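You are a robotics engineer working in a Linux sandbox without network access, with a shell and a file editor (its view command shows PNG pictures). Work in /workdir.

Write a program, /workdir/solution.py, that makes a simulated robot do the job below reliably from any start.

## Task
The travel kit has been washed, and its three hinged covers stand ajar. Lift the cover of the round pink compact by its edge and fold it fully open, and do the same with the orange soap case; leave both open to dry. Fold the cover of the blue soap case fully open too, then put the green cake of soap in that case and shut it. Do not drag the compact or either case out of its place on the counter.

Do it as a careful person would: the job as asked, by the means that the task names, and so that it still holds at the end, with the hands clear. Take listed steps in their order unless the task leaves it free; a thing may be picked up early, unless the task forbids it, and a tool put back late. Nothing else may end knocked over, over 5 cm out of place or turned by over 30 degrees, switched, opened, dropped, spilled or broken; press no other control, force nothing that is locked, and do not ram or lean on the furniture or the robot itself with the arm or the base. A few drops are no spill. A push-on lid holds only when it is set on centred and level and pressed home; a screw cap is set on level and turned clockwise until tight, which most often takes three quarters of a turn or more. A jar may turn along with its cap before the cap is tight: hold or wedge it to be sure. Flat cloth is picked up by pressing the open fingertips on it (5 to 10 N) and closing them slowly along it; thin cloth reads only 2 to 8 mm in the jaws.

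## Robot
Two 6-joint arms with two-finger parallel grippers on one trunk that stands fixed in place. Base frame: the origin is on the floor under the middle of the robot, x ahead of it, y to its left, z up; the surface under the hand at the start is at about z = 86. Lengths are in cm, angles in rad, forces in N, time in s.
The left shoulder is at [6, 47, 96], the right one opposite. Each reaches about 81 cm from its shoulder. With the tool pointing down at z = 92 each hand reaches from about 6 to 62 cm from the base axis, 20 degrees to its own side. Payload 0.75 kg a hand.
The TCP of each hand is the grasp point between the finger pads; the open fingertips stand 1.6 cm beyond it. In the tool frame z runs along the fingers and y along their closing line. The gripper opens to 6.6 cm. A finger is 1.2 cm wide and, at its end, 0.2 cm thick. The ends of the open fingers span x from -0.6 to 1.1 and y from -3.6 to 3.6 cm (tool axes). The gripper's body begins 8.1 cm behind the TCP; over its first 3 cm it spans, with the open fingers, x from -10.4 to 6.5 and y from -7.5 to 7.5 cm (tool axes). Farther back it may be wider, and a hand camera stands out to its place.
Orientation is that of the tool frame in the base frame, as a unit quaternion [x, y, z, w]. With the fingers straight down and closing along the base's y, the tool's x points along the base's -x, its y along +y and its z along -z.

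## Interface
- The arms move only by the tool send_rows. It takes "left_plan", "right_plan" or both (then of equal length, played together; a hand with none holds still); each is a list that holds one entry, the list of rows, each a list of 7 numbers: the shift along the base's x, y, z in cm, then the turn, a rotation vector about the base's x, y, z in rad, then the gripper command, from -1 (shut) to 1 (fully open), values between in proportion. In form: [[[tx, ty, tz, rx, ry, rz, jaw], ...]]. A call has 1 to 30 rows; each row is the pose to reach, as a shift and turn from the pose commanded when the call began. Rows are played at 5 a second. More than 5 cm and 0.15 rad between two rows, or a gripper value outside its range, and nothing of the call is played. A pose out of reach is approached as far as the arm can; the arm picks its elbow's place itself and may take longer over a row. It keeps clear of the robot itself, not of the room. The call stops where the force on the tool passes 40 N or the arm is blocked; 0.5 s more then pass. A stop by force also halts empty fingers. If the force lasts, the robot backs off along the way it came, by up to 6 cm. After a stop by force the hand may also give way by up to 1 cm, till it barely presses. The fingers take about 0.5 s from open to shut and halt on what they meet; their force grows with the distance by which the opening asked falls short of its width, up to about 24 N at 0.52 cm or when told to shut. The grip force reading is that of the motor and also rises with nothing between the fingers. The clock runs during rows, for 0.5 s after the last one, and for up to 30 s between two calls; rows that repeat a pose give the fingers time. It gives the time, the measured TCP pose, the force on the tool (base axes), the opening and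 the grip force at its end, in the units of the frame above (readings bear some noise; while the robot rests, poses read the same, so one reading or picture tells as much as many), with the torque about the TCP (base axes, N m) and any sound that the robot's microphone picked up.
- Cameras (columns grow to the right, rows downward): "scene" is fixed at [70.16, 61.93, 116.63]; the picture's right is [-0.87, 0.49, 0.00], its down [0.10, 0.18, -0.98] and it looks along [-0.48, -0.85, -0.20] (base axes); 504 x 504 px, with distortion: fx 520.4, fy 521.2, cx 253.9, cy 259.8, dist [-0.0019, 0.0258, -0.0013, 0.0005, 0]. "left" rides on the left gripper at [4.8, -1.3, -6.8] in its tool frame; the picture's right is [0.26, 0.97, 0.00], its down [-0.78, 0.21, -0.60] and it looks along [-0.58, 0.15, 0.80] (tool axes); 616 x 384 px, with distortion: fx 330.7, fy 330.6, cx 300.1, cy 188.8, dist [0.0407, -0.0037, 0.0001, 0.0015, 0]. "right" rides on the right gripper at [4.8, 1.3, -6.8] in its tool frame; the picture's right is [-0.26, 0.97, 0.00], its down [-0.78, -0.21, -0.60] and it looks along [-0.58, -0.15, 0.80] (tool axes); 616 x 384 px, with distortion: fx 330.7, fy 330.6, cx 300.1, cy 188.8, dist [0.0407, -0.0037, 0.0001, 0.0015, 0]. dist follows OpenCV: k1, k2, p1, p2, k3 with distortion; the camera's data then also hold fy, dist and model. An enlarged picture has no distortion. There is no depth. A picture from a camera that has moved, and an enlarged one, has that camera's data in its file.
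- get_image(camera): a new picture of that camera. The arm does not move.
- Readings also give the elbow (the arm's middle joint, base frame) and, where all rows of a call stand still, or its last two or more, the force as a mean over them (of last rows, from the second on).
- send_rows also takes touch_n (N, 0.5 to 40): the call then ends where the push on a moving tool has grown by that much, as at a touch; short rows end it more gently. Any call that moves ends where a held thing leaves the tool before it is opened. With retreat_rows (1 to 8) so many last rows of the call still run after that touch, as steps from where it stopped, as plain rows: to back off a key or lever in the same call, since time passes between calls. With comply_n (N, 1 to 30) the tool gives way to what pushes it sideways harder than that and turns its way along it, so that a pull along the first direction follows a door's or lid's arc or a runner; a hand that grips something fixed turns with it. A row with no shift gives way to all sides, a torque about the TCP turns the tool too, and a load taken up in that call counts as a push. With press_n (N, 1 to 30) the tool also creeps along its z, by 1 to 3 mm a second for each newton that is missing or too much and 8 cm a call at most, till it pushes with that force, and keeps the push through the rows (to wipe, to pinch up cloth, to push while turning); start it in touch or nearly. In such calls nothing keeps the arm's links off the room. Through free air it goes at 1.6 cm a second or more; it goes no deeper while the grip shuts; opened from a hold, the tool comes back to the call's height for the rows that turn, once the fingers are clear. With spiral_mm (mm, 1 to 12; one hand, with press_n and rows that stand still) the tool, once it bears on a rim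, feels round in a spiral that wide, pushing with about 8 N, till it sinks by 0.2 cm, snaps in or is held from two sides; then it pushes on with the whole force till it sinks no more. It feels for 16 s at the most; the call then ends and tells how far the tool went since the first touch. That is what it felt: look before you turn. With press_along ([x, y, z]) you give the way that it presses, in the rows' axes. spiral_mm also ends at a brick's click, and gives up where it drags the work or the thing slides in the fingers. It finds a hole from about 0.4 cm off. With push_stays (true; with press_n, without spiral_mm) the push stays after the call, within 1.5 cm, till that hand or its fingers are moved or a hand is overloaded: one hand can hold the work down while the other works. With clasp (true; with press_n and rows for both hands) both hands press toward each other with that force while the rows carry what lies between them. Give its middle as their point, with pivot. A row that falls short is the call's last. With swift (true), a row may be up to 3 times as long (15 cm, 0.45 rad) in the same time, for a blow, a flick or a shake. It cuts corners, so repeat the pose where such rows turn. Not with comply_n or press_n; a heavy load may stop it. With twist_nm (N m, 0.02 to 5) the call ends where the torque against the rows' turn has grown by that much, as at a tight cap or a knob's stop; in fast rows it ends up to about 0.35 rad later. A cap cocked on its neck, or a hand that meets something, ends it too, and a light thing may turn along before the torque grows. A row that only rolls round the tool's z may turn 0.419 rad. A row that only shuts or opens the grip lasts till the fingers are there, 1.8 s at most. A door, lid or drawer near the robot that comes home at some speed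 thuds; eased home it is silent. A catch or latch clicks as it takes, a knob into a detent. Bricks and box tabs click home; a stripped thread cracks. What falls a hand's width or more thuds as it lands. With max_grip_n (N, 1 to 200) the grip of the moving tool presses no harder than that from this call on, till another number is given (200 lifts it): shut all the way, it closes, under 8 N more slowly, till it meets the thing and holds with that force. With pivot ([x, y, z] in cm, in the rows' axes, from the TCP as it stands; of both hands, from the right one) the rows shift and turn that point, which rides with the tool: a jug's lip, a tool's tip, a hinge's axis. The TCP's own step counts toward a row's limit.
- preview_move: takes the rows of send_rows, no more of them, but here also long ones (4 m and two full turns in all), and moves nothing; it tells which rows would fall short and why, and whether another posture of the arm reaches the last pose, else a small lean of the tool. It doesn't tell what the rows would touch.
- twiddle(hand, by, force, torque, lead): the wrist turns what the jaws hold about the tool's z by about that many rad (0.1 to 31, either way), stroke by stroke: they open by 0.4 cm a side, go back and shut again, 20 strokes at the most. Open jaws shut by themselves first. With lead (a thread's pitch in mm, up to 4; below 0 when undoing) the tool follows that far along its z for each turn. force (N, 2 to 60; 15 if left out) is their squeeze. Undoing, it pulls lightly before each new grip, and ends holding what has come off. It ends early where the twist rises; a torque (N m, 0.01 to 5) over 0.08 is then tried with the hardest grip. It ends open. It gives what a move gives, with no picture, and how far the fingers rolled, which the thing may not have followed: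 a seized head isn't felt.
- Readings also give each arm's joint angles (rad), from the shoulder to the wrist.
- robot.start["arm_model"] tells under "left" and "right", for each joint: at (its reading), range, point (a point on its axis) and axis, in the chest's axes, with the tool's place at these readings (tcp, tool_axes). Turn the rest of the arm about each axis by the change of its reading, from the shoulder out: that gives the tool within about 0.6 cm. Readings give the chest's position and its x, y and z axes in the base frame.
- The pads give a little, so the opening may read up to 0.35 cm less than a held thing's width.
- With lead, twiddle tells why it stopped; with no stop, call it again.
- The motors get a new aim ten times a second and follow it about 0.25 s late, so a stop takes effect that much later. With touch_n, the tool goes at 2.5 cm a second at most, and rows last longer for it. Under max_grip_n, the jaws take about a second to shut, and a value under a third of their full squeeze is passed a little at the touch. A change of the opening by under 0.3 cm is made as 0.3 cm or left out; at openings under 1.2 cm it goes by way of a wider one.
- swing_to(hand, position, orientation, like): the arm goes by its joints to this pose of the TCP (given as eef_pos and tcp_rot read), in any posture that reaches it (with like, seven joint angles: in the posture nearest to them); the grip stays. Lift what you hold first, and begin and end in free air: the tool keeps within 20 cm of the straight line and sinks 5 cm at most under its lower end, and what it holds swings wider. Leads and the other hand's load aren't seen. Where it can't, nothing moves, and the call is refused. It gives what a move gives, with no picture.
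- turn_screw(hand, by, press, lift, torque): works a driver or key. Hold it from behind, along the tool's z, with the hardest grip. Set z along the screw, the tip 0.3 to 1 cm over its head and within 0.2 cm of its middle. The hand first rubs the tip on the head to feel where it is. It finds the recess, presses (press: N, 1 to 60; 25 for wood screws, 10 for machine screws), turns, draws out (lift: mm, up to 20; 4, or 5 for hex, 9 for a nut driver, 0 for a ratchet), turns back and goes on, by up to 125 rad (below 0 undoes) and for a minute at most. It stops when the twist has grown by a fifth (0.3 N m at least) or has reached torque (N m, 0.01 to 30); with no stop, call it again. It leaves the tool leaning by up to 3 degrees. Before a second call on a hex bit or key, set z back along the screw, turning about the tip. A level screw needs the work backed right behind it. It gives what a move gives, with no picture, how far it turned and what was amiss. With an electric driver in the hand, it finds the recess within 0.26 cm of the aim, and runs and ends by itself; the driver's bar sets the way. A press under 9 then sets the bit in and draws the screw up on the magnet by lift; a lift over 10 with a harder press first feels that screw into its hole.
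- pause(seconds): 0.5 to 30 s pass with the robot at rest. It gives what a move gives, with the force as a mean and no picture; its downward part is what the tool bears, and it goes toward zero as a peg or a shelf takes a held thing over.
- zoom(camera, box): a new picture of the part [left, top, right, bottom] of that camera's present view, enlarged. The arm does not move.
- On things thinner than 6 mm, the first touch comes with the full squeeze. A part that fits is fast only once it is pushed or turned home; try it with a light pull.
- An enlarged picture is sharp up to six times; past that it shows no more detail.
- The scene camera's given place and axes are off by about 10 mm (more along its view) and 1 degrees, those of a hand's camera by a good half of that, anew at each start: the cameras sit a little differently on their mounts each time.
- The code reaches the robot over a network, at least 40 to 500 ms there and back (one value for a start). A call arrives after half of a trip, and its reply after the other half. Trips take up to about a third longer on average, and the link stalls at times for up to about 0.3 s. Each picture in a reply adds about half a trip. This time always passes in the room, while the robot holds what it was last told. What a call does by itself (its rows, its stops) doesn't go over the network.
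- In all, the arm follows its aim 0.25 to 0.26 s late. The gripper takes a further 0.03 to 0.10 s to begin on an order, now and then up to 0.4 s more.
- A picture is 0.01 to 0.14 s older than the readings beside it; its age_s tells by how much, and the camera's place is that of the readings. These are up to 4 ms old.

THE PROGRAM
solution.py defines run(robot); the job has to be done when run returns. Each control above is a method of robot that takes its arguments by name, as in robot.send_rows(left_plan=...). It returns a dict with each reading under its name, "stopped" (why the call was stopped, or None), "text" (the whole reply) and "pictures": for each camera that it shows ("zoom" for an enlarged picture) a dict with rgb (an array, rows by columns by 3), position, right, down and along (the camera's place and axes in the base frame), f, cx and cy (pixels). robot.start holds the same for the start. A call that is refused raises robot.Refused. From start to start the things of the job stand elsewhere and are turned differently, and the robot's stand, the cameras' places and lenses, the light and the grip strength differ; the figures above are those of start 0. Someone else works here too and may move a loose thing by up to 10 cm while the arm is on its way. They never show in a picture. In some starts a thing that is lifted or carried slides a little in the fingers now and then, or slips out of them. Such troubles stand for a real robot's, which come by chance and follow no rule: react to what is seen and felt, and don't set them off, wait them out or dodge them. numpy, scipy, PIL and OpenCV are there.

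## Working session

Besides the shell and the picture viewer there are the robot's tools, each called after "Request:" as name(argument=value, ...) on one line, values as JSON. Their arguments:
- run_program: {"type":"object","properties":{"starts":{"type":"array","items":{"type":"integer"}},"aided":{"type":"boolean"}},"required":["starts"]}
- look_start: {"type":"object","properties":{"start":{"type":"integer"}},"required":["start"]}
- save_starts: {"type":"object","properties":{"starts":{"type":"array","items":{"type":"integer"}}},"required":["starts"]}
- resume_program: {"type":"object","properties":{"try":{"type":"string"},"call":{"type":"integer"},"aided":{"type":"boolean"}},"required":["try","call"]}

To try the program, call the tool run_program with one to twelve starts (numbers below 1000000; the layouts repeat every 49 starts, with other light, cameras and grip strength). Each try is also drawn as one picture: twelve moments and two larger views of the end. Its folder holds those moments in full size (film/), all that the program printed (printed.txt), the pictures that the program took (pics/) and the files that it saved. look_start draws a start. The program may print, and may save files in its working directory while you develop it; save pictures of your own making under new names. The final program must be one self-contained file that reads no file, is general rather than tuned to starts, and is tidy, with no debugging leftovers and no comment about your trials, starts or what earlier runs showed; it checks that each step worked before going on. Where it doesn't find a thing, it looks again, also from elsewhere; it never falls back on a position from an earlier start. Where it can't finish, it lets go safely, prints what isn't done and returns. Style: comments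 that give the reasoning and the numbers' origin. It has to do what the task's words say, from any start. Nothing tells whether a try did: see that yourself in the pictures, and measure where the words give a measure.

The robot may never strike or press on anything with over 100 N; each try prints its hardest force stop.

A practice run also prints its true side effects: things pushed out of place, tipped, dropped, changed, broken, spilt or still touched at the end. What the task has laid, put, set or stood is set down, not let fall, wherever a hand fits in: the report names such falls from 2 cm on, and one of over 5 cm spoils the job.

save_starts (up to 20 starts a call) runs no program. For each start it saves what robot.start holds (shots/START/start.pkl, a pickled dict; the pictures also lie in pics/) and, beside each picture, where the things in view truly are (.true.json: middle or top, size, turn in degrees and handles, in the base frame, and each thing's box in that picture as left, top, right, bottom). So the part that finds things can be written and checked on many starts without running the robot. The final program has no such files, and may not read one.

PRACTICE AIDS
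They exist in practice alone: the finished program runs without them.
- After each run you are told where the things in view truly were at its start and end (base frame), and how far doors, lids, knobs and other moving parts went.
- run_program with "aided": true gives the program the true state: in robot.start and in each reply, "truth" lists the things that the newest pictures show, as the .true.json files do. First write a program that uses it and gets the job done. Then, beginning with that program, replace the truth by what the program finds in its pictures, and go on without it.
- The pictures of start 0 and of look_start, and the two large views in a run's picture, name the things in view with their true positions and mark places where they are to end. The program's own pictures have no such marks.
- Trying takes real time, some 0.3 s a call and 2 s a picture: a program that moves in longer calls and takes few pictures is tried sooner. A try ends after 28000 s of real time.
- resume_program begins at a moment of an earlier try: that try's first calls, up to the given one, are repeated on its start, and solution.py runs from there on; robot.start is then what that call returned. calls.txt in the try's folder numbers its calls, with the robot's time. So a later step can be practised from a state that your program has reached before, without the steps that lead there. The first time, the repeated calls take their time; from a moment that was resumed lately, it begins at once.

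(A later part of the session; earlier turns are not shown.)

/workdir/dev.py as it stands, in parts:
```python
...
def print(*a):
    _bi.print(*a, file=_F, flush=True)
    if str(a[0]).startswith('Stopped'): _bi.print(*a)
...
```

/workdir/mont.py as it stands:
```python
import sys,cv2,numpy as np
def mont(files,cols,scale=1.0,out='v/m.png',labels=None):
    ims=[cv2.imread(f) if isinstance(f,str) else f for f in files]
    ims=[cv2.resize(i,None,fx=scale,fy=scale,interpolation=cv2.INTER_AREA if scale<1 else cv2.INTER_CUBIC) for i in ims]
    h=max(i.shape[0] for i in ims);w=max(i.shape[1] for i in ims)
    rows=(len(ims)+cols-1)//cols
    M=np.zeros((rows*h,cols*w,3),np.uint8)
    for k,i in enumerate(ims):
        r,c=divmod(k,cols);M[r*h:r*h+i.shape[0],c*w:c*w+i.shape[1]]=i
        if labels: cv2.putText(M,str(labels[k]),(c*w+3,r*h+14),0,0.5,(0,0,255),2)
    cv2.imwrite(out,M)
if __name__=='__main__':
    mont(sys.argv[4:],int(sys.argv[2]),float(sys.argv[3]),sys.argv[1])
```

```bash
cd /workdir; wc -c runs/074_*/printed.txt; cmp solution.py runs/074_start466/solution.py && echo same; awk 'length>135 {print FILENAME": "FNR": "$0}' solution.py; python3 mont.py v/m.png 1 0.75 runs/074_start476/film.png runs/074_start437/film.png; python3 -c "
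import cv2;print(cv2.imread('v/m.png').shape)"
```

```text
0 runs/074_start428/printed.txt
0 runs/074_start429/printed.txt
0 runs/074_start433/printed.txt
0 runs/074_start434/printed.txt
0 runs/074_start436/printed.txt
0 runs/074_start437/printed.txt
0 runs/074_start438/printed.txt
0 runs/074_start439/printed.txt
0 runs/074_start466/printed.txt
0 runs/074_start476/printed.txt
0 total
same
solution.py: 1484:     for heading, pitch, roll in product(range(0, 360, 6), (15, 25, 35, 43, 51, 57, 62, 66, 69, 72, 76, 80), (-20, 0, 20, 160, 180, 200)):
(1500, 960, 3)
```

View /workdir/runs/074_start476/film.png

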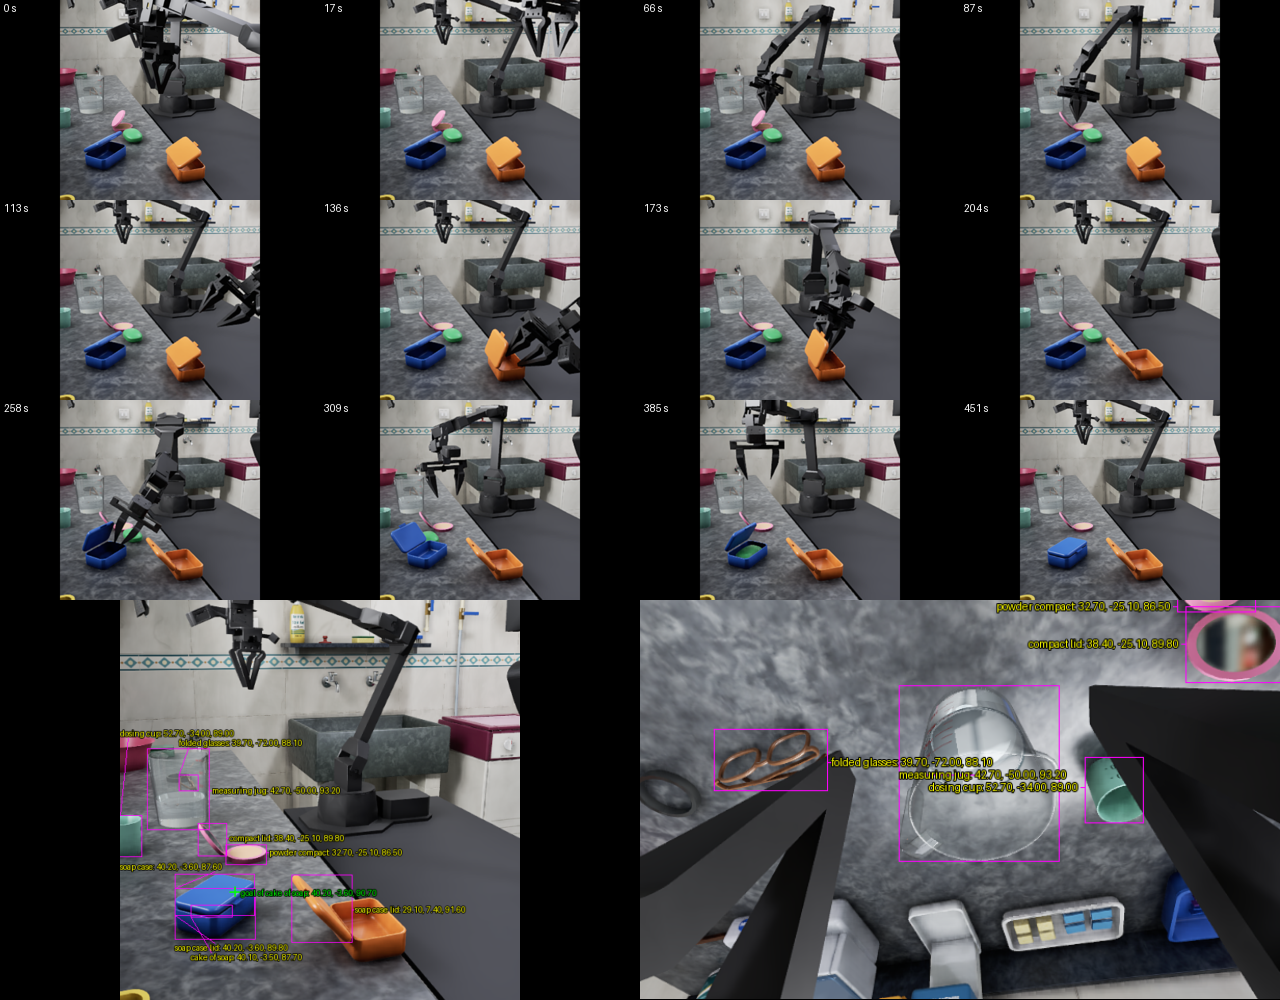

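```bash
cd /workdir; cmp solution.py solution_074.py && echo same
```

```text
same
```

Request:
run_program(starts=[452,470,474,484,489,461,462,469,471,458])

```text
start 452: the program ran to its end; ended at 457 s after 234 calls; force stops 0; side effects: none; picture: runs/075_start452/film.png
truly, at the start (base frame, cm): compact lid middle [44.3, -25.0, 90.0], turned to 50.0 degrees (shut 0.0, open 125.0); soap case lid middle [44.3, 3.5, 91.5], turned to 29.8 degrees (shut 0.0, open 130.0); soap case lid middle [33.5, 8.0, 91.5], turned to 29.8 degrees (shut 0.0, open 130.0); cake of soap middle [34.2, -8.9, 87.3], turned -86.0 degrees; soap case middle [43.7, 3.2, 87.6], turned -65.0 degrees; soap case middle [32.8, 8.0, 87.6], turned -90.0 degrees; folded glasses middle [49.7, -72.0, 88.1], turned -85.0 degrees; silver bangle middle [50.7, -88.0, 86.6], turned 0.0 degrees; measuring jug middle [52.6, -50.0, 93.2], turned -60.0 degrees; press stud middle [56.6, 16.5, 86.7], turned -96.0 degrees; press stud middle [56.5, 19.2, 86.7], turned -100.0 degrees; press stud middle [56.8, 21.8, 86.7], turned -88.0 degrees; press stud middle [59.1, 16.6, 86.7], turned -91.0 degrees; stud tray middle [58.9, 18.0, 86.7], turned -90.0 degrees; press stud middle [59.1, 19.4, 86.7], turned -100.0 degrees; press stud middle [59.2, 21.9, 86.7], turned -99.0 degrees
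truly, at the end (base frame, cm): compact lid middle [48.4, -25.0, 89.8], turned to 125.0 degrees (shut 0.0, open 125.0); soap case lid middle [44.7, 3.1, 89.8], turned to -0.0 degrees (shut 0.0, open 130.0); soap case lid middle [38.6, 8.2, 91.6], turned to 130.0 degrees (shut 0.0, open 130.0); cake of soap middle [45.2, 3.1, 87.7], turned -66.0 degrees; soap case middle [44.7, 3.1, 87.6], turned -67.0 degrees; measuring jug middle [52.6, -50.0, 93.2], turned -60.0 degrees; powder compact middle [42.6, -25.1, 86.5], turned -89.0 degrees; thread spool middle [55.9, 39.0, 88.6], turned 0.0 degrees; tailor chalk middle [54.9, 30.9, 86.3], turned 20.0 degrees; folded glasses middle [49.7, -72.0, 88.1], turned -85.0 degrees
truly, parts that move: compact lid turns from 0 (shut) to 125 (open) degrees: 50 at the start, 49.9 to 125 on the way, 125 at the end; soap case lid turns from 0 (shut) to 130 (open) degrees: 29.8 at the start, 29.8 to 29.8 on the way, 29.8 at the end; soap case lid turns from 0 (shut) to 130 (open) degrees: 29.8 at the start, 29.8 to 29.8 on the way, 29.8 at the end; platform top drawer slides from 0 (shut) to 346 (open) mm: 0 at the start, 0 to 0 on the way, 0 at the end; platform third drawer slides from 0 (shut) to 346 (open) mm: 0 at the start, 0 to 0 on the way, 0 at the end; soap case lid turns from 0 (shut) to 130 (open) degrees: 29.8 at the start, 29.8 to 29.8 on the way, 29.8 at the end; soap case lid turns from 0 (shut) to 130 (open) degrees: 50.7 at the start, 50.7 to 60.9 on the way, 60.9 at the end; soap case lid turns from 0 (shut) to 130 (open) degrees: 60.9 at the start, 60.9 to 60.9 on the way, 60.9 at the end

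start 470: the program ran to its end; ended at 453 s after 234 calls; force stops 0; side effects: none; picture: runs/075_start470/film.png
truly, at the start (base frame, cm): compact lid middle [50.5, -20.0, 90.0], turned to 50.0 degrees (shut 0.0, open 125.0); soap case lid middle [50.9, 5.3, 91.5], turned to 29.8 degrees (shut 0.0, open 130.0); soap case lid middle [39.7, 13.0, 91.5], turned to 29.8 degrees (shut 0.0, open 130.0); cake of soap middle [36.8, -11.1, 87.3], turned -128.0 degrees; soap case middle [50.6, 4.6, 87.6], turned -21.0 degrees; soap case middle [39.0, 13.0, 87.6], turned -90.0 degrees; powder compact middle [49.0, -20.0, 86.5], turned -90.0 degrees; press stud middle [51.6, 21.5, 86.7], turned -96.0 degrees; press stud middle [51.5, 24.2, 86.7], turned -100.0 degrees; press stud middle [51.8, 26.8, 86.7], turned -88.0 degrees; press stud middle [54.1, 21.6, 86.7], turned -91.0 degrees; stud tray middle [53.9, 23.0, 86.7], turned -90.0 degrees; press stud middle [54.1, 24.4, 86.7], turned -100.0 degrees; press stud middle [54.2, 26.9, 86.7], turned -99.0 degrees; tailor chalk middle [49.9, 35.9, 86.3], turned 20.0 degrees
truly, at the end (base frame, cm): compact lid middle [54.6, -19.8, 89.8], turned to 125.0 degrees (shut 0.0, open 125.0); soap case lid middle [50.5, 4.8, 89.8], turned to -0.0 degrees (shut 0.0, open 130.0); soap case lid middle [44.5, 13.1, 91.6], turned to 130.0 degrees (shut 0.0, open 130.0); cake of soap middle [50.6, 4.9, 87.7], turned 157.0 degrees; soap case middle [50.5, 4.8, 87.6], turned -21.0 degrees; measuring jug middle [58.8, -45.0, 93.2], turned -60.0 degrees; folded glasses middle [55.9, -67.0, 88.1], turned -85.0 degrees; powder compact middle [48.9, -19.9, 86.5], turned -88.0 degrees; press stud middle [51.6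, 21.5, 86.7], turned -96.0 degrees
truly, parts that move: compact lid turns from 0 (shut) to 125 (open) degrees: 50 at the start, 49.9 to 125 on the way, 125 at the end; soap case lid turns from 0 (shut) to 130 (open) degrees: 29.8 at the start, 29.8 to 29.8 on the way, 29.8 at the end; soap case lid turns from 0 (shut) to 130 (open) degrees: 29.8 at the start, 29.8 to 29.8 on the way, 29.8 at the end; platform top drawer slides from 0 (shut) to 346 (open) mm: 0 at the start, 0 to 0 on the way, 0 at the end; peg jaw turns from 0 (shut) to 22 (open) degrees: -0 at the start, -0 to -0 on the way, -0 at the end; press ram slides from 0 (shut) to 38 (open) mm: 0 at the start, 0 to 0 on the way, 0 at the end; soap case lid turns from 0 (shut) to 130 (open) degrees: 29.8 at the start, 29.8 to 29.8 on the way, 29.8 at the end; soap case lid turns from 0 (shut) to 130 (open) degrees: 51 at the start, 51 to 130 on the way, 130 at the end

start 474: the program ran to its end; ended at 410 s after 194 calls; force stops 0; side effects: none; picture: runs/075_start474/film.png
truly, at the start (base frame, cm): compact lid middle [51.0, -20.0, 90.0], turned to 50.0 degrees (shut 0.0, open 125.0); soap case lid middle [56.3, -8.4, 91.5], turned to 29.8 degrees (shut 0.0, open 130.0); soap case lid middle [40.2, 13.0, 91.5], turned to 29.8 degrees (shut 0.0, open 130.0); cake of soap middle [31.5, -13.2, 87.3], turned -12.0 degrees; soap case middle [57.0, -8.6, 87.6], turned 72.0 degrees; soap case middle [39.5, 13.0, 87.6], turned -90.0 degrees; folded glasses middle [56.4, -67.0, 88.1], turned -85.0 degrees; press stud middle [51.6, 21.5, 86.7], turned -96.0 degrees; silver bangle middle [57.4, -83.0, 86.6], turned 0.0 degrees; press stud middle [51.5, 24.2, 86.7], turned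 -100.0 degrees; press stud middle [54.1, 21.6, 86.7], turned -91.0 degrees; stud tray middle [53.9, 23.0, 86.7], turned -90.0 degrees; press stud middle [51.8, 26.8, 86.7], turned -88.0 degrees; press stud middle [54.1, 24.4, 86.7], turned -100.0 degrees; press stud middle [54.2, 26.9, 86.7], turned -99.0 degrees; powder compact middle [49.5, -20.0, 86.5], turned -90.0 degrees
truly, at the end (base frame, cm): compact lid middle [54.4, -19.9, 89.8], turned to 125.0 degrees (shut 0.0, open 125.0); soap case lid middle [56.3, -9.3, 89.8], turned to -0.0 degrees (shut 0.0, open 130.0); soap case lid middle [45.2, 13.1, 91.6], turned to 130.0 degrees (shut 0.0, open 130.0); cake of soap middle [56.1, -9.3, 87.7], turned 65.0 degrees; soap case middle [56.3, -9.3, 87.6], turned 64.0 degrees; measuring jug middle [59.4, -45.0, 93.2], turned -60.0 degrees; press stud middle [51.8, 26.8, 86.7], turned -88.0 degrees; press stud middle [51.5, 24.2, 86.7], turned -100.0 degrees; folded glasses middle [56.4, -67.0, 88.1], turned -85.0 degrees; press stud middle [54.1, 24.4, 86.7], turned -100.0 degrees; press stud middle [51.6, 21.5, 86.7], turned -96.0 degrees; powder compact middle [48.7, -20.0, 86.5], turned -89.0 degrees
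truly, parts that move: compact lid turns from 0 (shut) to 125 (open) degrees: 50 at the start, 49.9 to 125 on the way, 125 at the end; soap case lid turns from 0 (shut) to 130 (open) degrees: 29.8 at the start, 29.8 to 29.8 on the way, 29.8 at the end; soap case lid turns from 0 (shut) to 130 (open) degrees: 29.8 at the start, 29.8 to 29.8 on the way, 29.8 at the end; peg jaw turns from 0 (shut) to 22 (open) degrees: -0 at the start, -0 to -0 on the way, -0 at the end; peg jaw turns from 0 (shut) to 22 (open) degrees: -0 at the start, -0 to -0 on the way, -0 at the end; peg jaw turns from 0 (shut) to 22 (open) degrees: -0 at the start, -0 to -0 on the way, -0 at the end; peg jaw turns from 0 (shut) to 22 (open) degrees: -0 at the start, -0 to -0 on the way, -0 at the end; soap case lid turns from 0 (shut) to 130 (open) degrees: 29.8 at the start, 29.8 to 29.8 on the way, 29.8 at the end

start 484: the program ran to its end; ended at 417 s after 199 calls; force stops 0; side effects: none; picture: runs/075_start484/film.png
truly, at the start (base frame, cm): compact lid middle [46.5, -9.2, 90.0], turned to 50.0 degrees (shut 0.0, open 125.0); soap case lid middle [52.3, 12.7, 91.5], turned to 29.8 degrees (shut 0.0, open 130.0); soap case lid middle [35.7, 23.8, 91.5], turned to 29.8 degrees (shut 0.0, open 130.0); cake of soap middle [34.9, 7.7, 87.3], turned -89.0 degrees; soap case middle [52.9, 12.4, 87.6], turned 65.0 degrees; soap case middle [35.0, 23.8, 87.6], turned -90.0 degrees; powder compact middle [45.0, -9.2, 86.5], turned -90.0 degrees; press stud middle [51.6, 26.5, 86.7], turned -96.0 degrees; press stud middle [51.5, 29.2, 86.7], turned -100.0 degrees; press stud middle [54.1, 26.6, 86.7], turned -91.0 degrees; press stud middle [51.8, 31.8, 86.7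], turned -88.0 degrees; stud tray middle [53.9, 28.0, 86.7], turned -90.0 degrees; press stud middle [54.1, 29.4, 86.7], turned -100.0 degrees; press stud middle [54.2, 31.9, 86.7], turned -99.0 degrees; tailor chalk middle [49.9, 40.9, 86.3], turned 20.0 degrees; press lever middle [67.7, 19.0, 114.3], turned to -0.0 degrees (shut 0.0, open 38.0)
truly, at the end (base frame, cm): compact lid middle [50.8, -8.9, 89.8], turned to 125.0 degrees (shut 0.0, open 125.0); soap case lid middle [52.3, 12.8, 89.8], turned to -0.0 degrees (shut 0.0, open 130.0); soap case lid middle [41.0, 23.8, 91.6], turned to 130.0 degrees (shut 0.0, open 130.0); cake of soap middle [52.6, 12.6, 87.7], turned -113.0 degrees; soap case middle [52.3, 12.8, 87.6], turned 66.0 degrees; thread spool middle [50.9, 49.0, 88.6], turned 0.0 degrees; thimble middle [48.9, 55.0, 87.1], turned 0.0 degrees; folded glasses middle [51.9, -56.2, 88.1], turned -85.0 degrees; tailor chalk middle [49.9, 40.9, 86.3], turned 20.0 degrees; soap case middle [35.0, 23.8, 87.6], turned -90.0 degrees; measuring jug middle [54.9, -34.3, 93.2], turned -60.0 degrees; press stud middle [51.8, 31.8, 86.7], turned -88.0 degrees; press stud middle [51.5, 29.2, 86.7], turned -100.0 degrees; thread spool middle [58.9, 50.0, 88.6], turned 0.0 degrees; press stud middle [54.2, 31.9, 86.7], turned -99.0 degrees; leather tab middle [51.9, 65.0, 86.2], turned -86.0 degrees
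truly, parts that move: compact lid turns from 0 (shut) to 125 (open) degrees: 50 at the start, 49.9 to 125 on the way, 125 at the end; soap case lid turns from 0 (shut) to 130 (open) degrees: 29.8 at the start, 29.8 to 29.8 on the way, 29.8 at the end; soap case lid turns from 0 (shut) to 130 (open) degrees: 29.8 at the start, 29.8 to 130 on the way, 130 at the end; press lever turns from 0 (shut) to 38 (open) degrees: -0 at the start, -0 to -0 on the way, -0 at the end; platform top drawer slides from 0 (shut) to 346 (open) mm: 0 at the start, 0 to 0 on the way, 0 at the end; peg jaw turns from 0 (shut) to 22 (open) degrees: -0 at the start, -0 to -0 on the way, -0 at the end; soap case lid turns from 0 (shut) to 130 (open) degrees: 51.8 at the start, 51.8 to 51.8 on the way, 51.8 at the end; soap case lid turns from 0 (shut) to 130 (open) degrees: 61.5 at the start, 61.5 to 71.6 on the way, 71.6 at the end

start 489: the program ran to its end; ended at 454 s after 218 calls; force stops 0; side effects: none; picture: runs/075_start489/film.png
truly, at the start (base frame, cm): compact lid middle [53.1, -10.0, 90.0], turned to 50.0 degrees (shut 0.0, open 125.0); soap case lid middle [57.5, 10.4, 91.5], turned to 29.8 degrees (shut 0.0, open 130.0); soap case lid middle [42.3, 23.0, 91.5], turned to 29.8 degrees (shut 0.0, open 130.0); cake of soap middle [40.9, -6.7, 87.3], turned -109.0 degrees; soap case middle [58.2, 10.1, 87.6], turned 69.0 degrees; folded glasses middle [58.5, -57.0, 88.1], turned -85.0 degrees; soap case middle [41.6, 23.0, 87.6], turned -90.0 degrees; silver bangle middle [59.5, -73.0, 86.6], turned 0.0 degrees; cleaner start button middle [67.3, -80.0, 88.6], slid to -0.0 (shut 0.0, open 0.3); soaking bowl middle [56.9, -95.0, 90.0], turned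 -90.0 degrees; press stud middle [51.6, 31.5, 86.7], turned -96.0 degrees; press stud middle [51.5, 34.2, 86.7], turned -100.0 degrees; tank lid middle [76.8, -73.0, 98.1], turned to -0.0 degrees (shut 0.0, open 105.0); press stud middle [54.1, 31.6, 86.7], turned -91.0 degrees; powder compact middle [51.6, -10.0, 86.5], turned -90.0 degrees; press lever middle [67.7, 24.0, 114.3], turned to -0.0 degrees (shut 0.0, open 38.0)
truly, at the end (base frame, cm): compact lid middle [57.3, -9.8, 89.8], turned to 125.0 degrees (shut 0.0, open 125.0); soap case lid middle [57.5, 10.1, 89.8], turned to -0.0 degrees (shut 0.0, open 130.0); soap case lid middle [47.4, 23.0, 91.6], turned to 130.0 degrees (shut 0.0, open 130.0); cake of soap middle [57.9, 10.3, 87.7], turned -106.0 degrees; soap case middle [57.5, 10.1, 87.6], turned 75.0 degrees; press stud middle [51.8, 36.8, 86.7], turned -88.0 degrees; press stud middle [51.5, 34.2, 86.7], turned -100.0 degrees; soap case middle [41.4, 23.0, 87.6], turned -90.0 degrees; press stud middle [51.6, 31.5, 86.7], turned -96.0 degrees; press stud middle [54.1, 34.4, 86.7], turned -100.0 degrees; stud tray middle [53.9, 33.0, 86.7], turned -90.0 degrees; folded glasses middle [58.5, -57.0, 88.1], turned -85.0 degrees; press stud middle [54.1, 31.6, 86.7], turned -91.0 degrees; measuring jug middle [61.5, -35.0, 93.2], turned -60.0 degrees
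truly, parts that move: compact lid turns from 0 (shut) to 125 (open) degrees: 50 at the start, 49.9 to 125 on the way, 125 at the end; soap case lid turns from 0 (shut) to 130 (open) degrees: 29.8 at the start, 29.8 to 29.8 on the way, 29.8 at the end; soap case lid turns from 0 (shut) to 130 (open) degrees: 29.8 at the start, 29.8 to 130 on the way, 130 at the end; cleaner start button slides from 0 (shut) to 3 (open) mm: -0 at the start, -0 to -0 on the way, -0 at the end; tank lid turns from 0 (shut) to 105 (open) degrees: -0 at the start, -0 to -0 on the way, -0 at the end; press lever turns from 0 (shut) to 38 (open) degrees: -0 at the start, -0 to -0 on the way, -0 at the end; platform top drawer slides from 0 (shut) to 346 (open) mm: 0 at the start, 0 to 0 on the way, 0 at the end; peg jaw turns from 0 (shut) to 22 (open) degrees: -0 at the start, -0 to -0 on the way, -0 at the end

start 461: the program ran to its end; ended at 483 s after 194 calls; force stops 0; side effects: none; picture: runs/075_start461/film.png
truly, at the start (base frame, cm): compact lid middle [52.0, -20.0, 90.0], turned to 50.0 degrees (shut 0.0, open 125.0); soap case lid middle [52.1, -8.6, 91.5], turned to 29.8 degrees (shut 0.0, open 130.0); soap case lid middle [41.2, 13.0, 91.5], turned to 29.8 degrees (shut 0.0, open 130.0); cake of soap middle [39.4, -12.9, 87.3], turned -43.0 degrees; soap case middle [52.6, -8.1, 87.6], turned 131.0 degrees; soap case middle [40.5, 13.0, 87.6], turned -90.0 degrees; powder compact middle [50.5, -20.0, 86.5], turned -90.0 degrees; press stud middle [51.6, 21.5, 86.7], turned -96.0 degrees; press stud middle [51.5, 24.2, 86.7], turned -100.0 degrees; press stud middle [54.1, 21.6, 86.7], turned -91.0 degrees; press stud middle [51.8, 26.8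, 86.7], turned -88.0 degrees; stud tray middle [53.9, 23.0, 86.7], turned -90.0 degrees; press stud middle [54.1, 24.4, 86.7], turned -100.0 degrees; press stud middle [54.2, 26.9, 86.7], turned -99.0 degrees; tailor chalk middle [49.9, 35.9, 86.3], turned 20.0 degrees; press lever middle [67.7, 14.0, 114.3], turned to -0.0 degrees (shut 0.0, open 38.0)
truly, at the end (base frame, cm): compact lid middle [56.2, -19.6, 89.8], turned to 125.0 degrees (shut 0.0, open 125.0); soap case lid middle [51.7, -8.6, 89.8], turned to -0.0 degrees (shut 0.0, open 130.0); soap case lid middle [46.4, 13.2, 91.6], turned to 130.0 degrees (shut 0.0, open 130.0); cake of soap middle [51.7, -8.3, 87.7], turned -47.0 degrees; soap case middle [51.7, -8.6, 87.6], turned 138.0 degrees; thread spool middle [50.9, 44.0, 88.6], turned 0.0 degrees; thimble middle [48.9, 50.0, 87.1], turned 0.0 degrees; measuring jug middle [60.3, -45.0, 93.2], turned -60.0 degrees; leather tab middle [51.9, 60.0, 86.2], turned -86.0 degrees; thread spool middle [58.9, 45.0, 88.6], turned 0.0 degrees; bobbin middle [58.9, 38.0, 86.6], turned 0.0 degrees; press stud middle [51.5, 24.2, 86.7], turned -100.0 degrees; press stud middle [54.2, 26.9, 86.7], turned -99.0 degrees; folded glasses middle [57.4, -67.0, 88.1], turned -85.0 degrees; press stud middle [54.1, 24.4, 86.7], turned -100.0 degrees; leather tab middle [58.9, 61.0, 86.2], turned -86.0 degrees
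truly, parts that move: compact lid turns from 0 (shut) to 125 (open) degrees: 50 at the start, 49.9 to 125 on the way, 125 at the end; soap case lid turns from 0 (shut) to 130 (open) degrees: 29.8 at the start, 29.8 to 29.8 on the way, 29.8 at the end; soap case lid turns from 0 (shut) to 130 (open) degrees: 29.8 at the start, 29.8 to 29.8 on the way, 29.8 at the end; press lever turns from 0 (shut) to 38 (open) degrees: -0 at the start, -0 to -0 on the way, -0 at the end; press ram slides from 0 (shut) to 38 (open) mm: 0 at the start, 0 to 0 on the way, 0 at the end; peg jaw turns from 0 (shut) to 22 (open) degrees: -0 at the start, -0 to -0 on the way, -0 at the end; platform top drawer slides from 0 (shut) to 346 (open) mm: 0 at the start, 0 to 0 on the way, 0 at the end; soap case lid turns from 0 (shut) to 130 (open) degrees: 29.8 at the start, 29.8 to 29.8 on the way, 29.8 at the end

start 462: the program ran to its end; ended at 467 s after 189 calls; force stops 0; side effects: none; picture: runs/075_start462/film.png
truly, at the start (base frame, cm): compact lid middle [47.6, -15.0, 90.0], turned to 50.0 degrees (shut 0.0, open 125.0); soap case lid middle [51.1, 9.6, 91.5], turned to 29.8 degrees (shut 0.0, open 130.0); soap case lid middle [36.8, 18.0, 91.5], turned to 29.8 degrees (shut 0.0, open 130.0); cake of soap middle [32.9, -6.3, 87.3], turned 93.0 degrees; soap case middle [51.6, 10.0, 87.6], turned 129.0 degrees; soap case middle [36.1, 18.0, 87.6], turned -90.0 degrees; powder compact middle [46.1, -15.0, 86.5], turned -90.0 degrees; press stud middle [56.6, 26.5, 86.7], turned -96.0 degrees; press stud middle [56.5, 29.2, 86.7], turned -100.0 degrees; press stud middle [56.8, 31.8, 86.7], turned -88.0 degrees; press stud middle [59.1, 26.6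, 86.7], turned -91.0 degrees; stud tray middle [58.9, 28.0, 86.7], turned -90.0 degrees; press stud middle [59.1, 29.4, 86.7], turned -100.0 degrees; press stud middle [59.2, 31.9, 86.7], turned -99.0 degrees; tailor chalk middle [54.9, 40.9, 86.3], turned 20.0 degrees; thread spool middle [55.9, 49.0, 88.6], turned 0.0 degrees
truly, at the end (base frame, cm): compact lid middle [51.6, -15.0, 89.8], turned to 125.0 degrees (shut 0.0, open 125.0); soap case lid middle [51.9, 10.2, 89.8], turned to -0.0 degrees (shut 0.0, open 130.0); soap case lid middle [41.9, 18.2, 91.6], turned to 130.0 degrees (shut 0.0, open 130.0); cake of soap middle [51.8, 10.2, 87.7], turned 132.0 degrees; soap case middle [51.9, 10.2, 87.6], turned 132.0 degrees; measuring jug middle [55.9, -40.0, 93.2], turned -60.0 degrees; thread spool middle [55.9, 49.0, 88.6], turned 0.0 degrees; thimble middle [53.9, 55.0, 87.1], turned 0.0 degrees; folded glasses middle [53.0, -62.0, 88.1], turned -85.0 degrees; tailor chalk middle [54.9, 40.9, 86.3], turned 20.0 degrees; soap case middle [35.9, 18.2, 87.6], turned -90.0 degrees; press stud middle [56.8, 31.8, 86.7], turned -88.0 degrees; press stud middle [56.5, 29.2, 86.7], turned -100.0 degrees; leather tab middle [56.9, 65.0, 86.2], turned -86.0 degrees; thread spool middle [63.9, 50.0, 88.6], turned 0.0 degrees; press stud middle [59.2, 31.9, 86.7], turned -99.0 degrees
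truly, parts that move: compact lid turns from 0 (shut) to 125 (open) degrees: 50 at the start, 49.9 to 125 on the way, 125 at the end; soap case lid turns from 0 (shut) to 130 (open) degrees: 29.8 at the start, 29.8 to 29.8 on the way, 29.8 at the end; soap case lid turns from 0 (shut) to 130 (open) degrees: 29.8 at the start, 29.8 to 29.8 on the way, 29.8 at the end; platform top drawer slides from 0 (shut) to 346 (open) mm: 0 at the start, 0 to 0 on the way, 0 at the end; platform third drawer slides from 0 (shut) to 346 (open) mm: 0 at the start, 0 to 0 on the way, 0 at the end; soap case lid turns from 0 (shut) to 130 (open) degrees: 51.4 at the start, 51.4 to 62.4 on the way, 62.4 at the end; soap case lid turns from 0 (shut) to 130 (open) degrees: 62.4 at the start, 62.4 to 130 on the way, 130 at the end; soap case lid turns from 0 (shut) to 130 (open) degrees: 88.8 at the start, 88.8 to 88.8 on the way, 88.8 at the end

start 469: the program ran to its end; ended at 514 s after 220 calls; force stops 0; side effects: none; picture: runs/075_start469/film.png
truly, at the start (base frame, cm): compact lid middle [51.5, -15.1, 90.0], turned to 50.0 degrees (shut 0.0, open 125.0); soap case lid middle [53.3, 2.6, 91.5], turned to 29.8 degrees (shut 0.0, open 130.0); soap case lid middle [40.7, 17.9, 91.5], turned to 29.8 degrees (shut 0.0, open 130.0); cake of soap middle [40.7, 1.0, 87.3], turned -115.0 degrees; soap case middle [54.0, 2.6, 87.6], turned 93.0 degrees; soap case middle [40.0, 17.9, 87.6], turned -90.0 degrees; folded glasses middle [56.9, -62.1, 88.1], turned -85.0 degrees; silver bangle middle [57.9, -78.1, 86.6], turned 0.0 degrees; press stud middle [56.6, 16.5, 86.7], turned -96.0 degrees; press stud middle [56.5, 19.2, 86.7], turned -100.0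 degrees; press stud middle [56.8, 21.8, 86.7], turned -88.0 degrees; tailor chalk middle [54.9, 30.9, 86.3], turned 20.0 degrees; press stud middle [59.1, 16.6, 86.7], turned -91.0 degrees; stud tray middle [58.9, 18.0, 86.7], turned -90.0 degrees; press stud middle [59.1, 19.4, 86.7], turned -100.0 degrees; press stud middle [59.2, 21.9, 86.7], turned -99.0 degrees
truly, at the end (base frame, cm): compact lid middle [55.8, -14.9, 89.8], turned to 125.0 degrees (shut 0.0, open 125.0); soap case lid middle [53.5, 2.4, 89.8], turned to -0.0 degrees (shut 0.0, open 130.0); soap case lid middle [45.8, 18.0, 91.6], turned to 130.0 degrees (shut 0.0, open 130.0); cake of soap middle [53.7, 2.6, 87.7], turned 85.0 degrees; soap case middle [53.5, 2.4, 87.6], turned 90.0 degrees; thread spool middle [55.9, 39.0, 88.6], turned 0.0 degrees; measuring jug middle [59.9, -40.2, 93.2], turned -60.0 degrees; folded glasses middle [56.9, -62.1, 88.1], turned -85.0 degrees; soap case middle [39.8, 18.0, 87.6], turned -90.0 degrees; tailor chalk middle [54.9, 30.9, 86.3], turned 20.0 degrees
truly, parts that move: compact lid turns from 0 (shut) to 125 (open) degrees: 50 at the start, 49.9 to 125 on the way, 125 at the end; soap case lid turns from 0 (shut) to 130 (open) degrees: 29.8 at the start, 29.8 to 29.8 on the way, 29.8 at the end; soap case lid turns from 0 (shut) to 130 (open) degrees: 29.8 at the start, 29.8 to 29.8 on the way, 29.8 at the end; platform top drawer slides from 0 (shut) to 346 (open) mm: 0 at the start, 0 to 0 on the way, 0 at the end; peg jaw turns from 0 (shut) to 22 (open) degrees: -0 at the start, -0 to -0 on the way, -0 at the end; press lever turns from 0 (shut) to 38 (open) degrees: -0 at the start, -0 to -0 on the way, -0 at the end; platform third drawer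 slides from 0 (shut) to 346 (open) mm: 0 at the start, 0 to 0 on the way, 0 at the end; soap case lid turns from 0 (shut) to 130 (open) degrees: 50.5 at the start, 50.5 to 60.5 on the way, 60.5 at the end

start 471: the program ran to its end; ended at 463 s after 197 calls; force stops 0; side effects: none; picture: runs/075_start471/film.png
truly, at the start (base frame, cm): compact lid middle [35.3, -25.0, 90.0], turned to 50.0 degrees (shut 0.0, open 125.0); soap case lid middle [37.8, -1.3, 91.5], turned to 29.8 degrees (shut 0.0, open 130.0); soap case lid middle [24.5, 8.0, 91.5], turned to 29.8 degrees (shut 0.0, open 130.0); cake of soap middle [25.1, -8.1, 87.3], turned -103.0 degrees; soap case middle [37.4, -0.7, 87.6], turned -149.0 degrees; soap case middle [23.8, 8.0, 87.6], turned -90.0 degrees; powder compact middle [33.8, -25.0, 86.5], turned -90.0 degrees; press stud middle [51.6, 16.5, 86.7], turned -96.0 degrees; dosing cup middle [53.7, -34.0, 89.0], turned 0.0 degrees; press stud middle [51.5, 19.2, 86.7], turned -100.0 degrees; press stud middle [51.8, 21.8, 86.7], turned -88.0 degrees; press stud middle [54.1, 16.6, 86.7], turned -91.0 degrees; stud tray middle [53.9, 18.0, 86.7], turned -90.0 degrees; press stud middle [54.1, 19.4, 86.7], turned -100.0 degrees; press stud middle [54.2, 21.9, 86.7], turned -99.0 degrees; measuring jug middle [43.7, -50.0, 93.2], turned -60.0 degrees
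truly, at the end (base frame, cm): compact lid middle [39.5, -25.3, 89.8], turned to 125.0 degrees (shut 0.0, open 125.0); soap case lid middle [37.0, -1.1, 89.8], turned to -0.0 degrees (shut 0.0, open 130.0); soap case lid middle [29.7, 7.9, 91.6], turned to 130.0 degrees (shut 0.0, open 130.0); cake of soap middle [36.9, -1.3, 87.7], turned -145.0 degrees; soap case middle [37.0, -1.1, 87.6], turned -146.0 degrees; measuring jug middle [43.7, -50.0, 93.2], turned -60.0 degrees; powder compact middle [33.8, -25.0, 86.5], turned -93.0 degrees; folded glasses middle [40.7, -72.0, 88.1], turned -85.0 degrees; dosing cup middle [53.7, -34.0, 89.0], turned 0.0 degrees
truly, parts that move: compact lid turns from 0 (shut) to 125 (open) degrees: 50 at the start, 49.9 to 125 on the way, 125 at the end; soap case lid turns from 0 (shut) to 130 (open) degrees: 29.8 at the start, 29.8 to 59.9 on the way, 59.9 at the end; soap case lid turns from 0 (shut) to 130 (open) degrees: 29.8 at the start, 29.8 to 29.8 on the way, 29.8 at the end; platform top drawer slides from 0 (shut) to 346 (open) mm: 0 at the start, 0 to 0 on the way, 0 at the end; soap case lid turns from 0 (shut) to 130 (open) degrees: 50.5 at the start, 50.5 to 66.1 on the way, 66.1 at the end; soap case lid turns from 0 (shut) to 130 (open) degrees: 66.1 at the start, 66.1 to 130 on the way, 130 at the end; soap case lid turns from 0 (shut) to 130 (open) degrees: 102.8 at the start, 102.8 to 123.8 on the way, 123.8 at the end; soap case lid turns from 0 (shut) to 130 (open) degrees: 130 at the start, 130 to 130 on the way, 130 at the end

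start 458: the program ran to its end; ended at 434 s after 210 calls; force stops 0; side effects: none; picture: runs/075_start458/film.png
truly, at the start (base frame, cm): compact lid middle [46.5, -9.0, 90.0], turned to 50.0 degrees (shut 0.0, open 125.0); soap case lid middle [40.7, 10.1, 91.5], turned to 29.8 degrees (shut 0.0, open 130.0); soap case lid middle [35.7, 24.0, 91.5], turned to 29.8 degrees (shut 0.0, open 130.0); cake of soap middle [30.3, 7.3, 87.3], turned 89.0 degrees; soap case middle [41.4, 10.0, 87.6], turned 81.0 degrees; soap case middle [35.0, 24.0, 87.6], turned -90.0 degrees; folded glasses middle [51.9, -56.0, 88.1], turned -85.0 degrees; silver bangle middle [52.9, -72.0, 86.6], turned 0.0 degrees; press stud middle [51.6, 26.5, 86.7], turned -96.0 degrees; press stud middle [51.5, 29.2, 86.7], turned -100.0 degrees; press stud middle [54.1, 26.6, 86.7], turned -91.0 degrees; press stud middle [51.8, 31.8, 86.7], turned -88.0 degrees; stud tray middle [53.9, 28.0, 86.7], turned -90.0 degrees; press stud middle [54.1, 29.4, 86.7], turned -100.0 degrees; press stud middle [54.2, 31.9, 86.7], turned -99.0 degrees; tailor chalk middle [49.9, 40.9, 86.3], turned 20.0 degrees
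truly, at the end (base frame, cm): compact lid middle [50.7, -8.7, 89.8], turned to 125.0 degrees (shut 0.0, open 125.0); soap case lid middle [40.6, 10.1, 89.8], turned to -0.0 degrees (shut 0.0, open 130.0); soap case lid middle [40.9, 24.3, 91.6], turned to 130.0 degrees (shut 0.0, open 130.0); cake of soap middle [40.5, 10.1, 87.7], turned 82.0 degrees; soap case middle [40.6, 10.1, 87.6], turned 81.0 degrees; thread spool middle [50.9, 49.0, 88.6], turned 0.0 degrees; soap case middle [34.9, 24.2, 87.6], turned -89.0 degrees; tailor chalk middle [49.9, 40.9, 86.3], turned 20.0 degrees; folded glasses middle [51.9, -56.0, 88.1], turned -85.0 degrees; measuring jug middle [54.9, -34.1, 93.2], turned -60.0 degrees; press stud middle [51.8, 31.8, 86.7], turned -88.0 degrees; press stud middle [51.5, 29.2, 86.7], turned -100.0 degrees; press stud middle [54.2, 31.9, 86.7], turned -99.0 degrees; press stud middle [51.6, 26.5, 86.7], turned -96.0 degrees; press stud middle [54.1, 29.4, 86.7], turned -100.0 degrees; stud tray middle [53.9, 28.0, 86.7], turned -90.0 degrees
truly, parts that move: compact lid turns from 0 (shut) to 125 (open) degrees: 50 at the start, 49.9 to 125 on the way, 125 at the end; soap case lid turns from 0 (shut) to 130 (open) degrees: 29.8 at the start, 29.8 to 29.8 on the way, 29.8 at the end; soap case lid turns from 0 (shut) to 130 (open) degrees: 29.8 at the start, 29.8 to 29.8 on the way, 29.8 at the end; cleaner start button slides from 0 (shut) to 3 (open) mm: -0 at the start, -0 to -0 on the way, -0 at the end; tank lid turns from 0 (shut) to 105 (open) degrees: -0 at the start, -0 to -0 on the way, -0 at the end; press lever turns from 0 (shut) to 38 (open) degrees: -0 at the start, -0 to -0 on the way, -0 at the end; platform top drawer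 slides from 0 (shut) to 346 (open) mm: 0 at the start, 0 to 0 on the way, 0 at the end; soap case lid turns from 0 (shut) to 130 (open) degrees: 29.8 at the start, 29.8 to 29.8 on the way, 29.8 at the end
```

```bash
cd /workdir; cat runs/075_*/printed.txt | wc -c; for d in runs/074_* runs/075_*; do cmp -s solution.py $d/solution.py || echo DIFF $d; done; grep -nE "\bopen\(|pickle|truth|np\.load|imread|imwrite|_STATE" solution.py; grep -niE "#.*(start [0-9]|run [0-9]|trial|layout)" solution.py; tail -22 solution.py
```

```text
0
        return step()


def run(robot):
    job = Job(robot)
    world = job.world
    steps = [("finding the things", job.survey),
             ("making room for the blue cover", job.lift_blue_early),
             ("opening the compact", partial(job.open_cover, world.compact)),
             ("opening the orange case", partial(job.open_cover, world.orange)),
             ("opening the blue case", job.open_blue),
             ("putting the soap in", job.put_soap_in),
             ("shutting the blue case", partial(job.move_cover, world.blue, 0)),
             ("checking the open covers", job.leave_open),
             ("checking the blue case's place", job.put_blue_back)]
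    try:
        while steps:
            job.persist(steps[0][1])
            steps.pop(0)
    except (GiveUp, Blocked) as trouble:
        print(f"Stopped: {trouble}. Not done: {', '.join(name for name, _ in steps)}.")
    job.rest()
```

View /workdir/runs/075_start452/film.png

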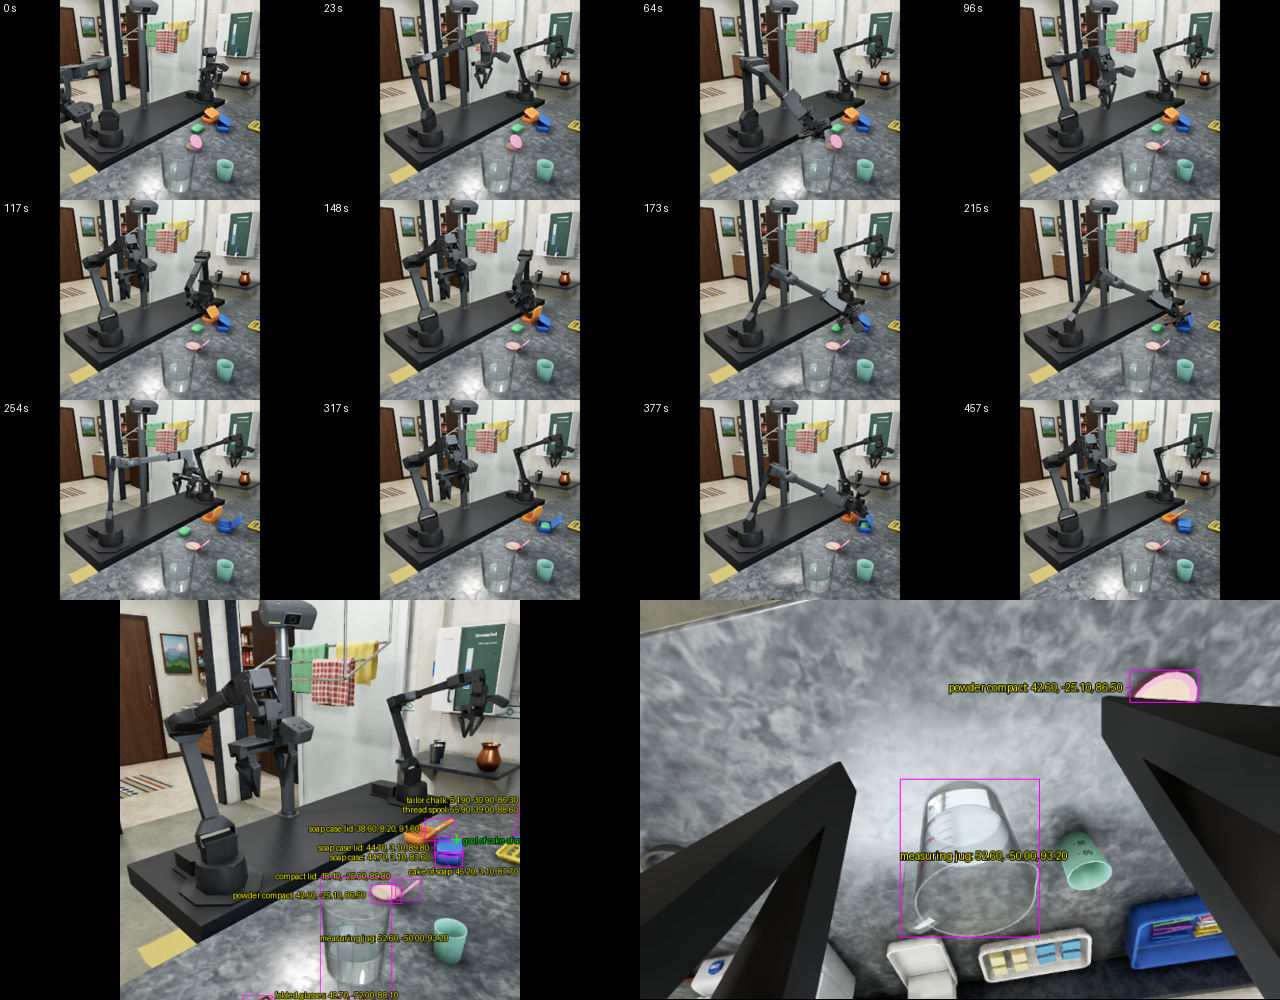

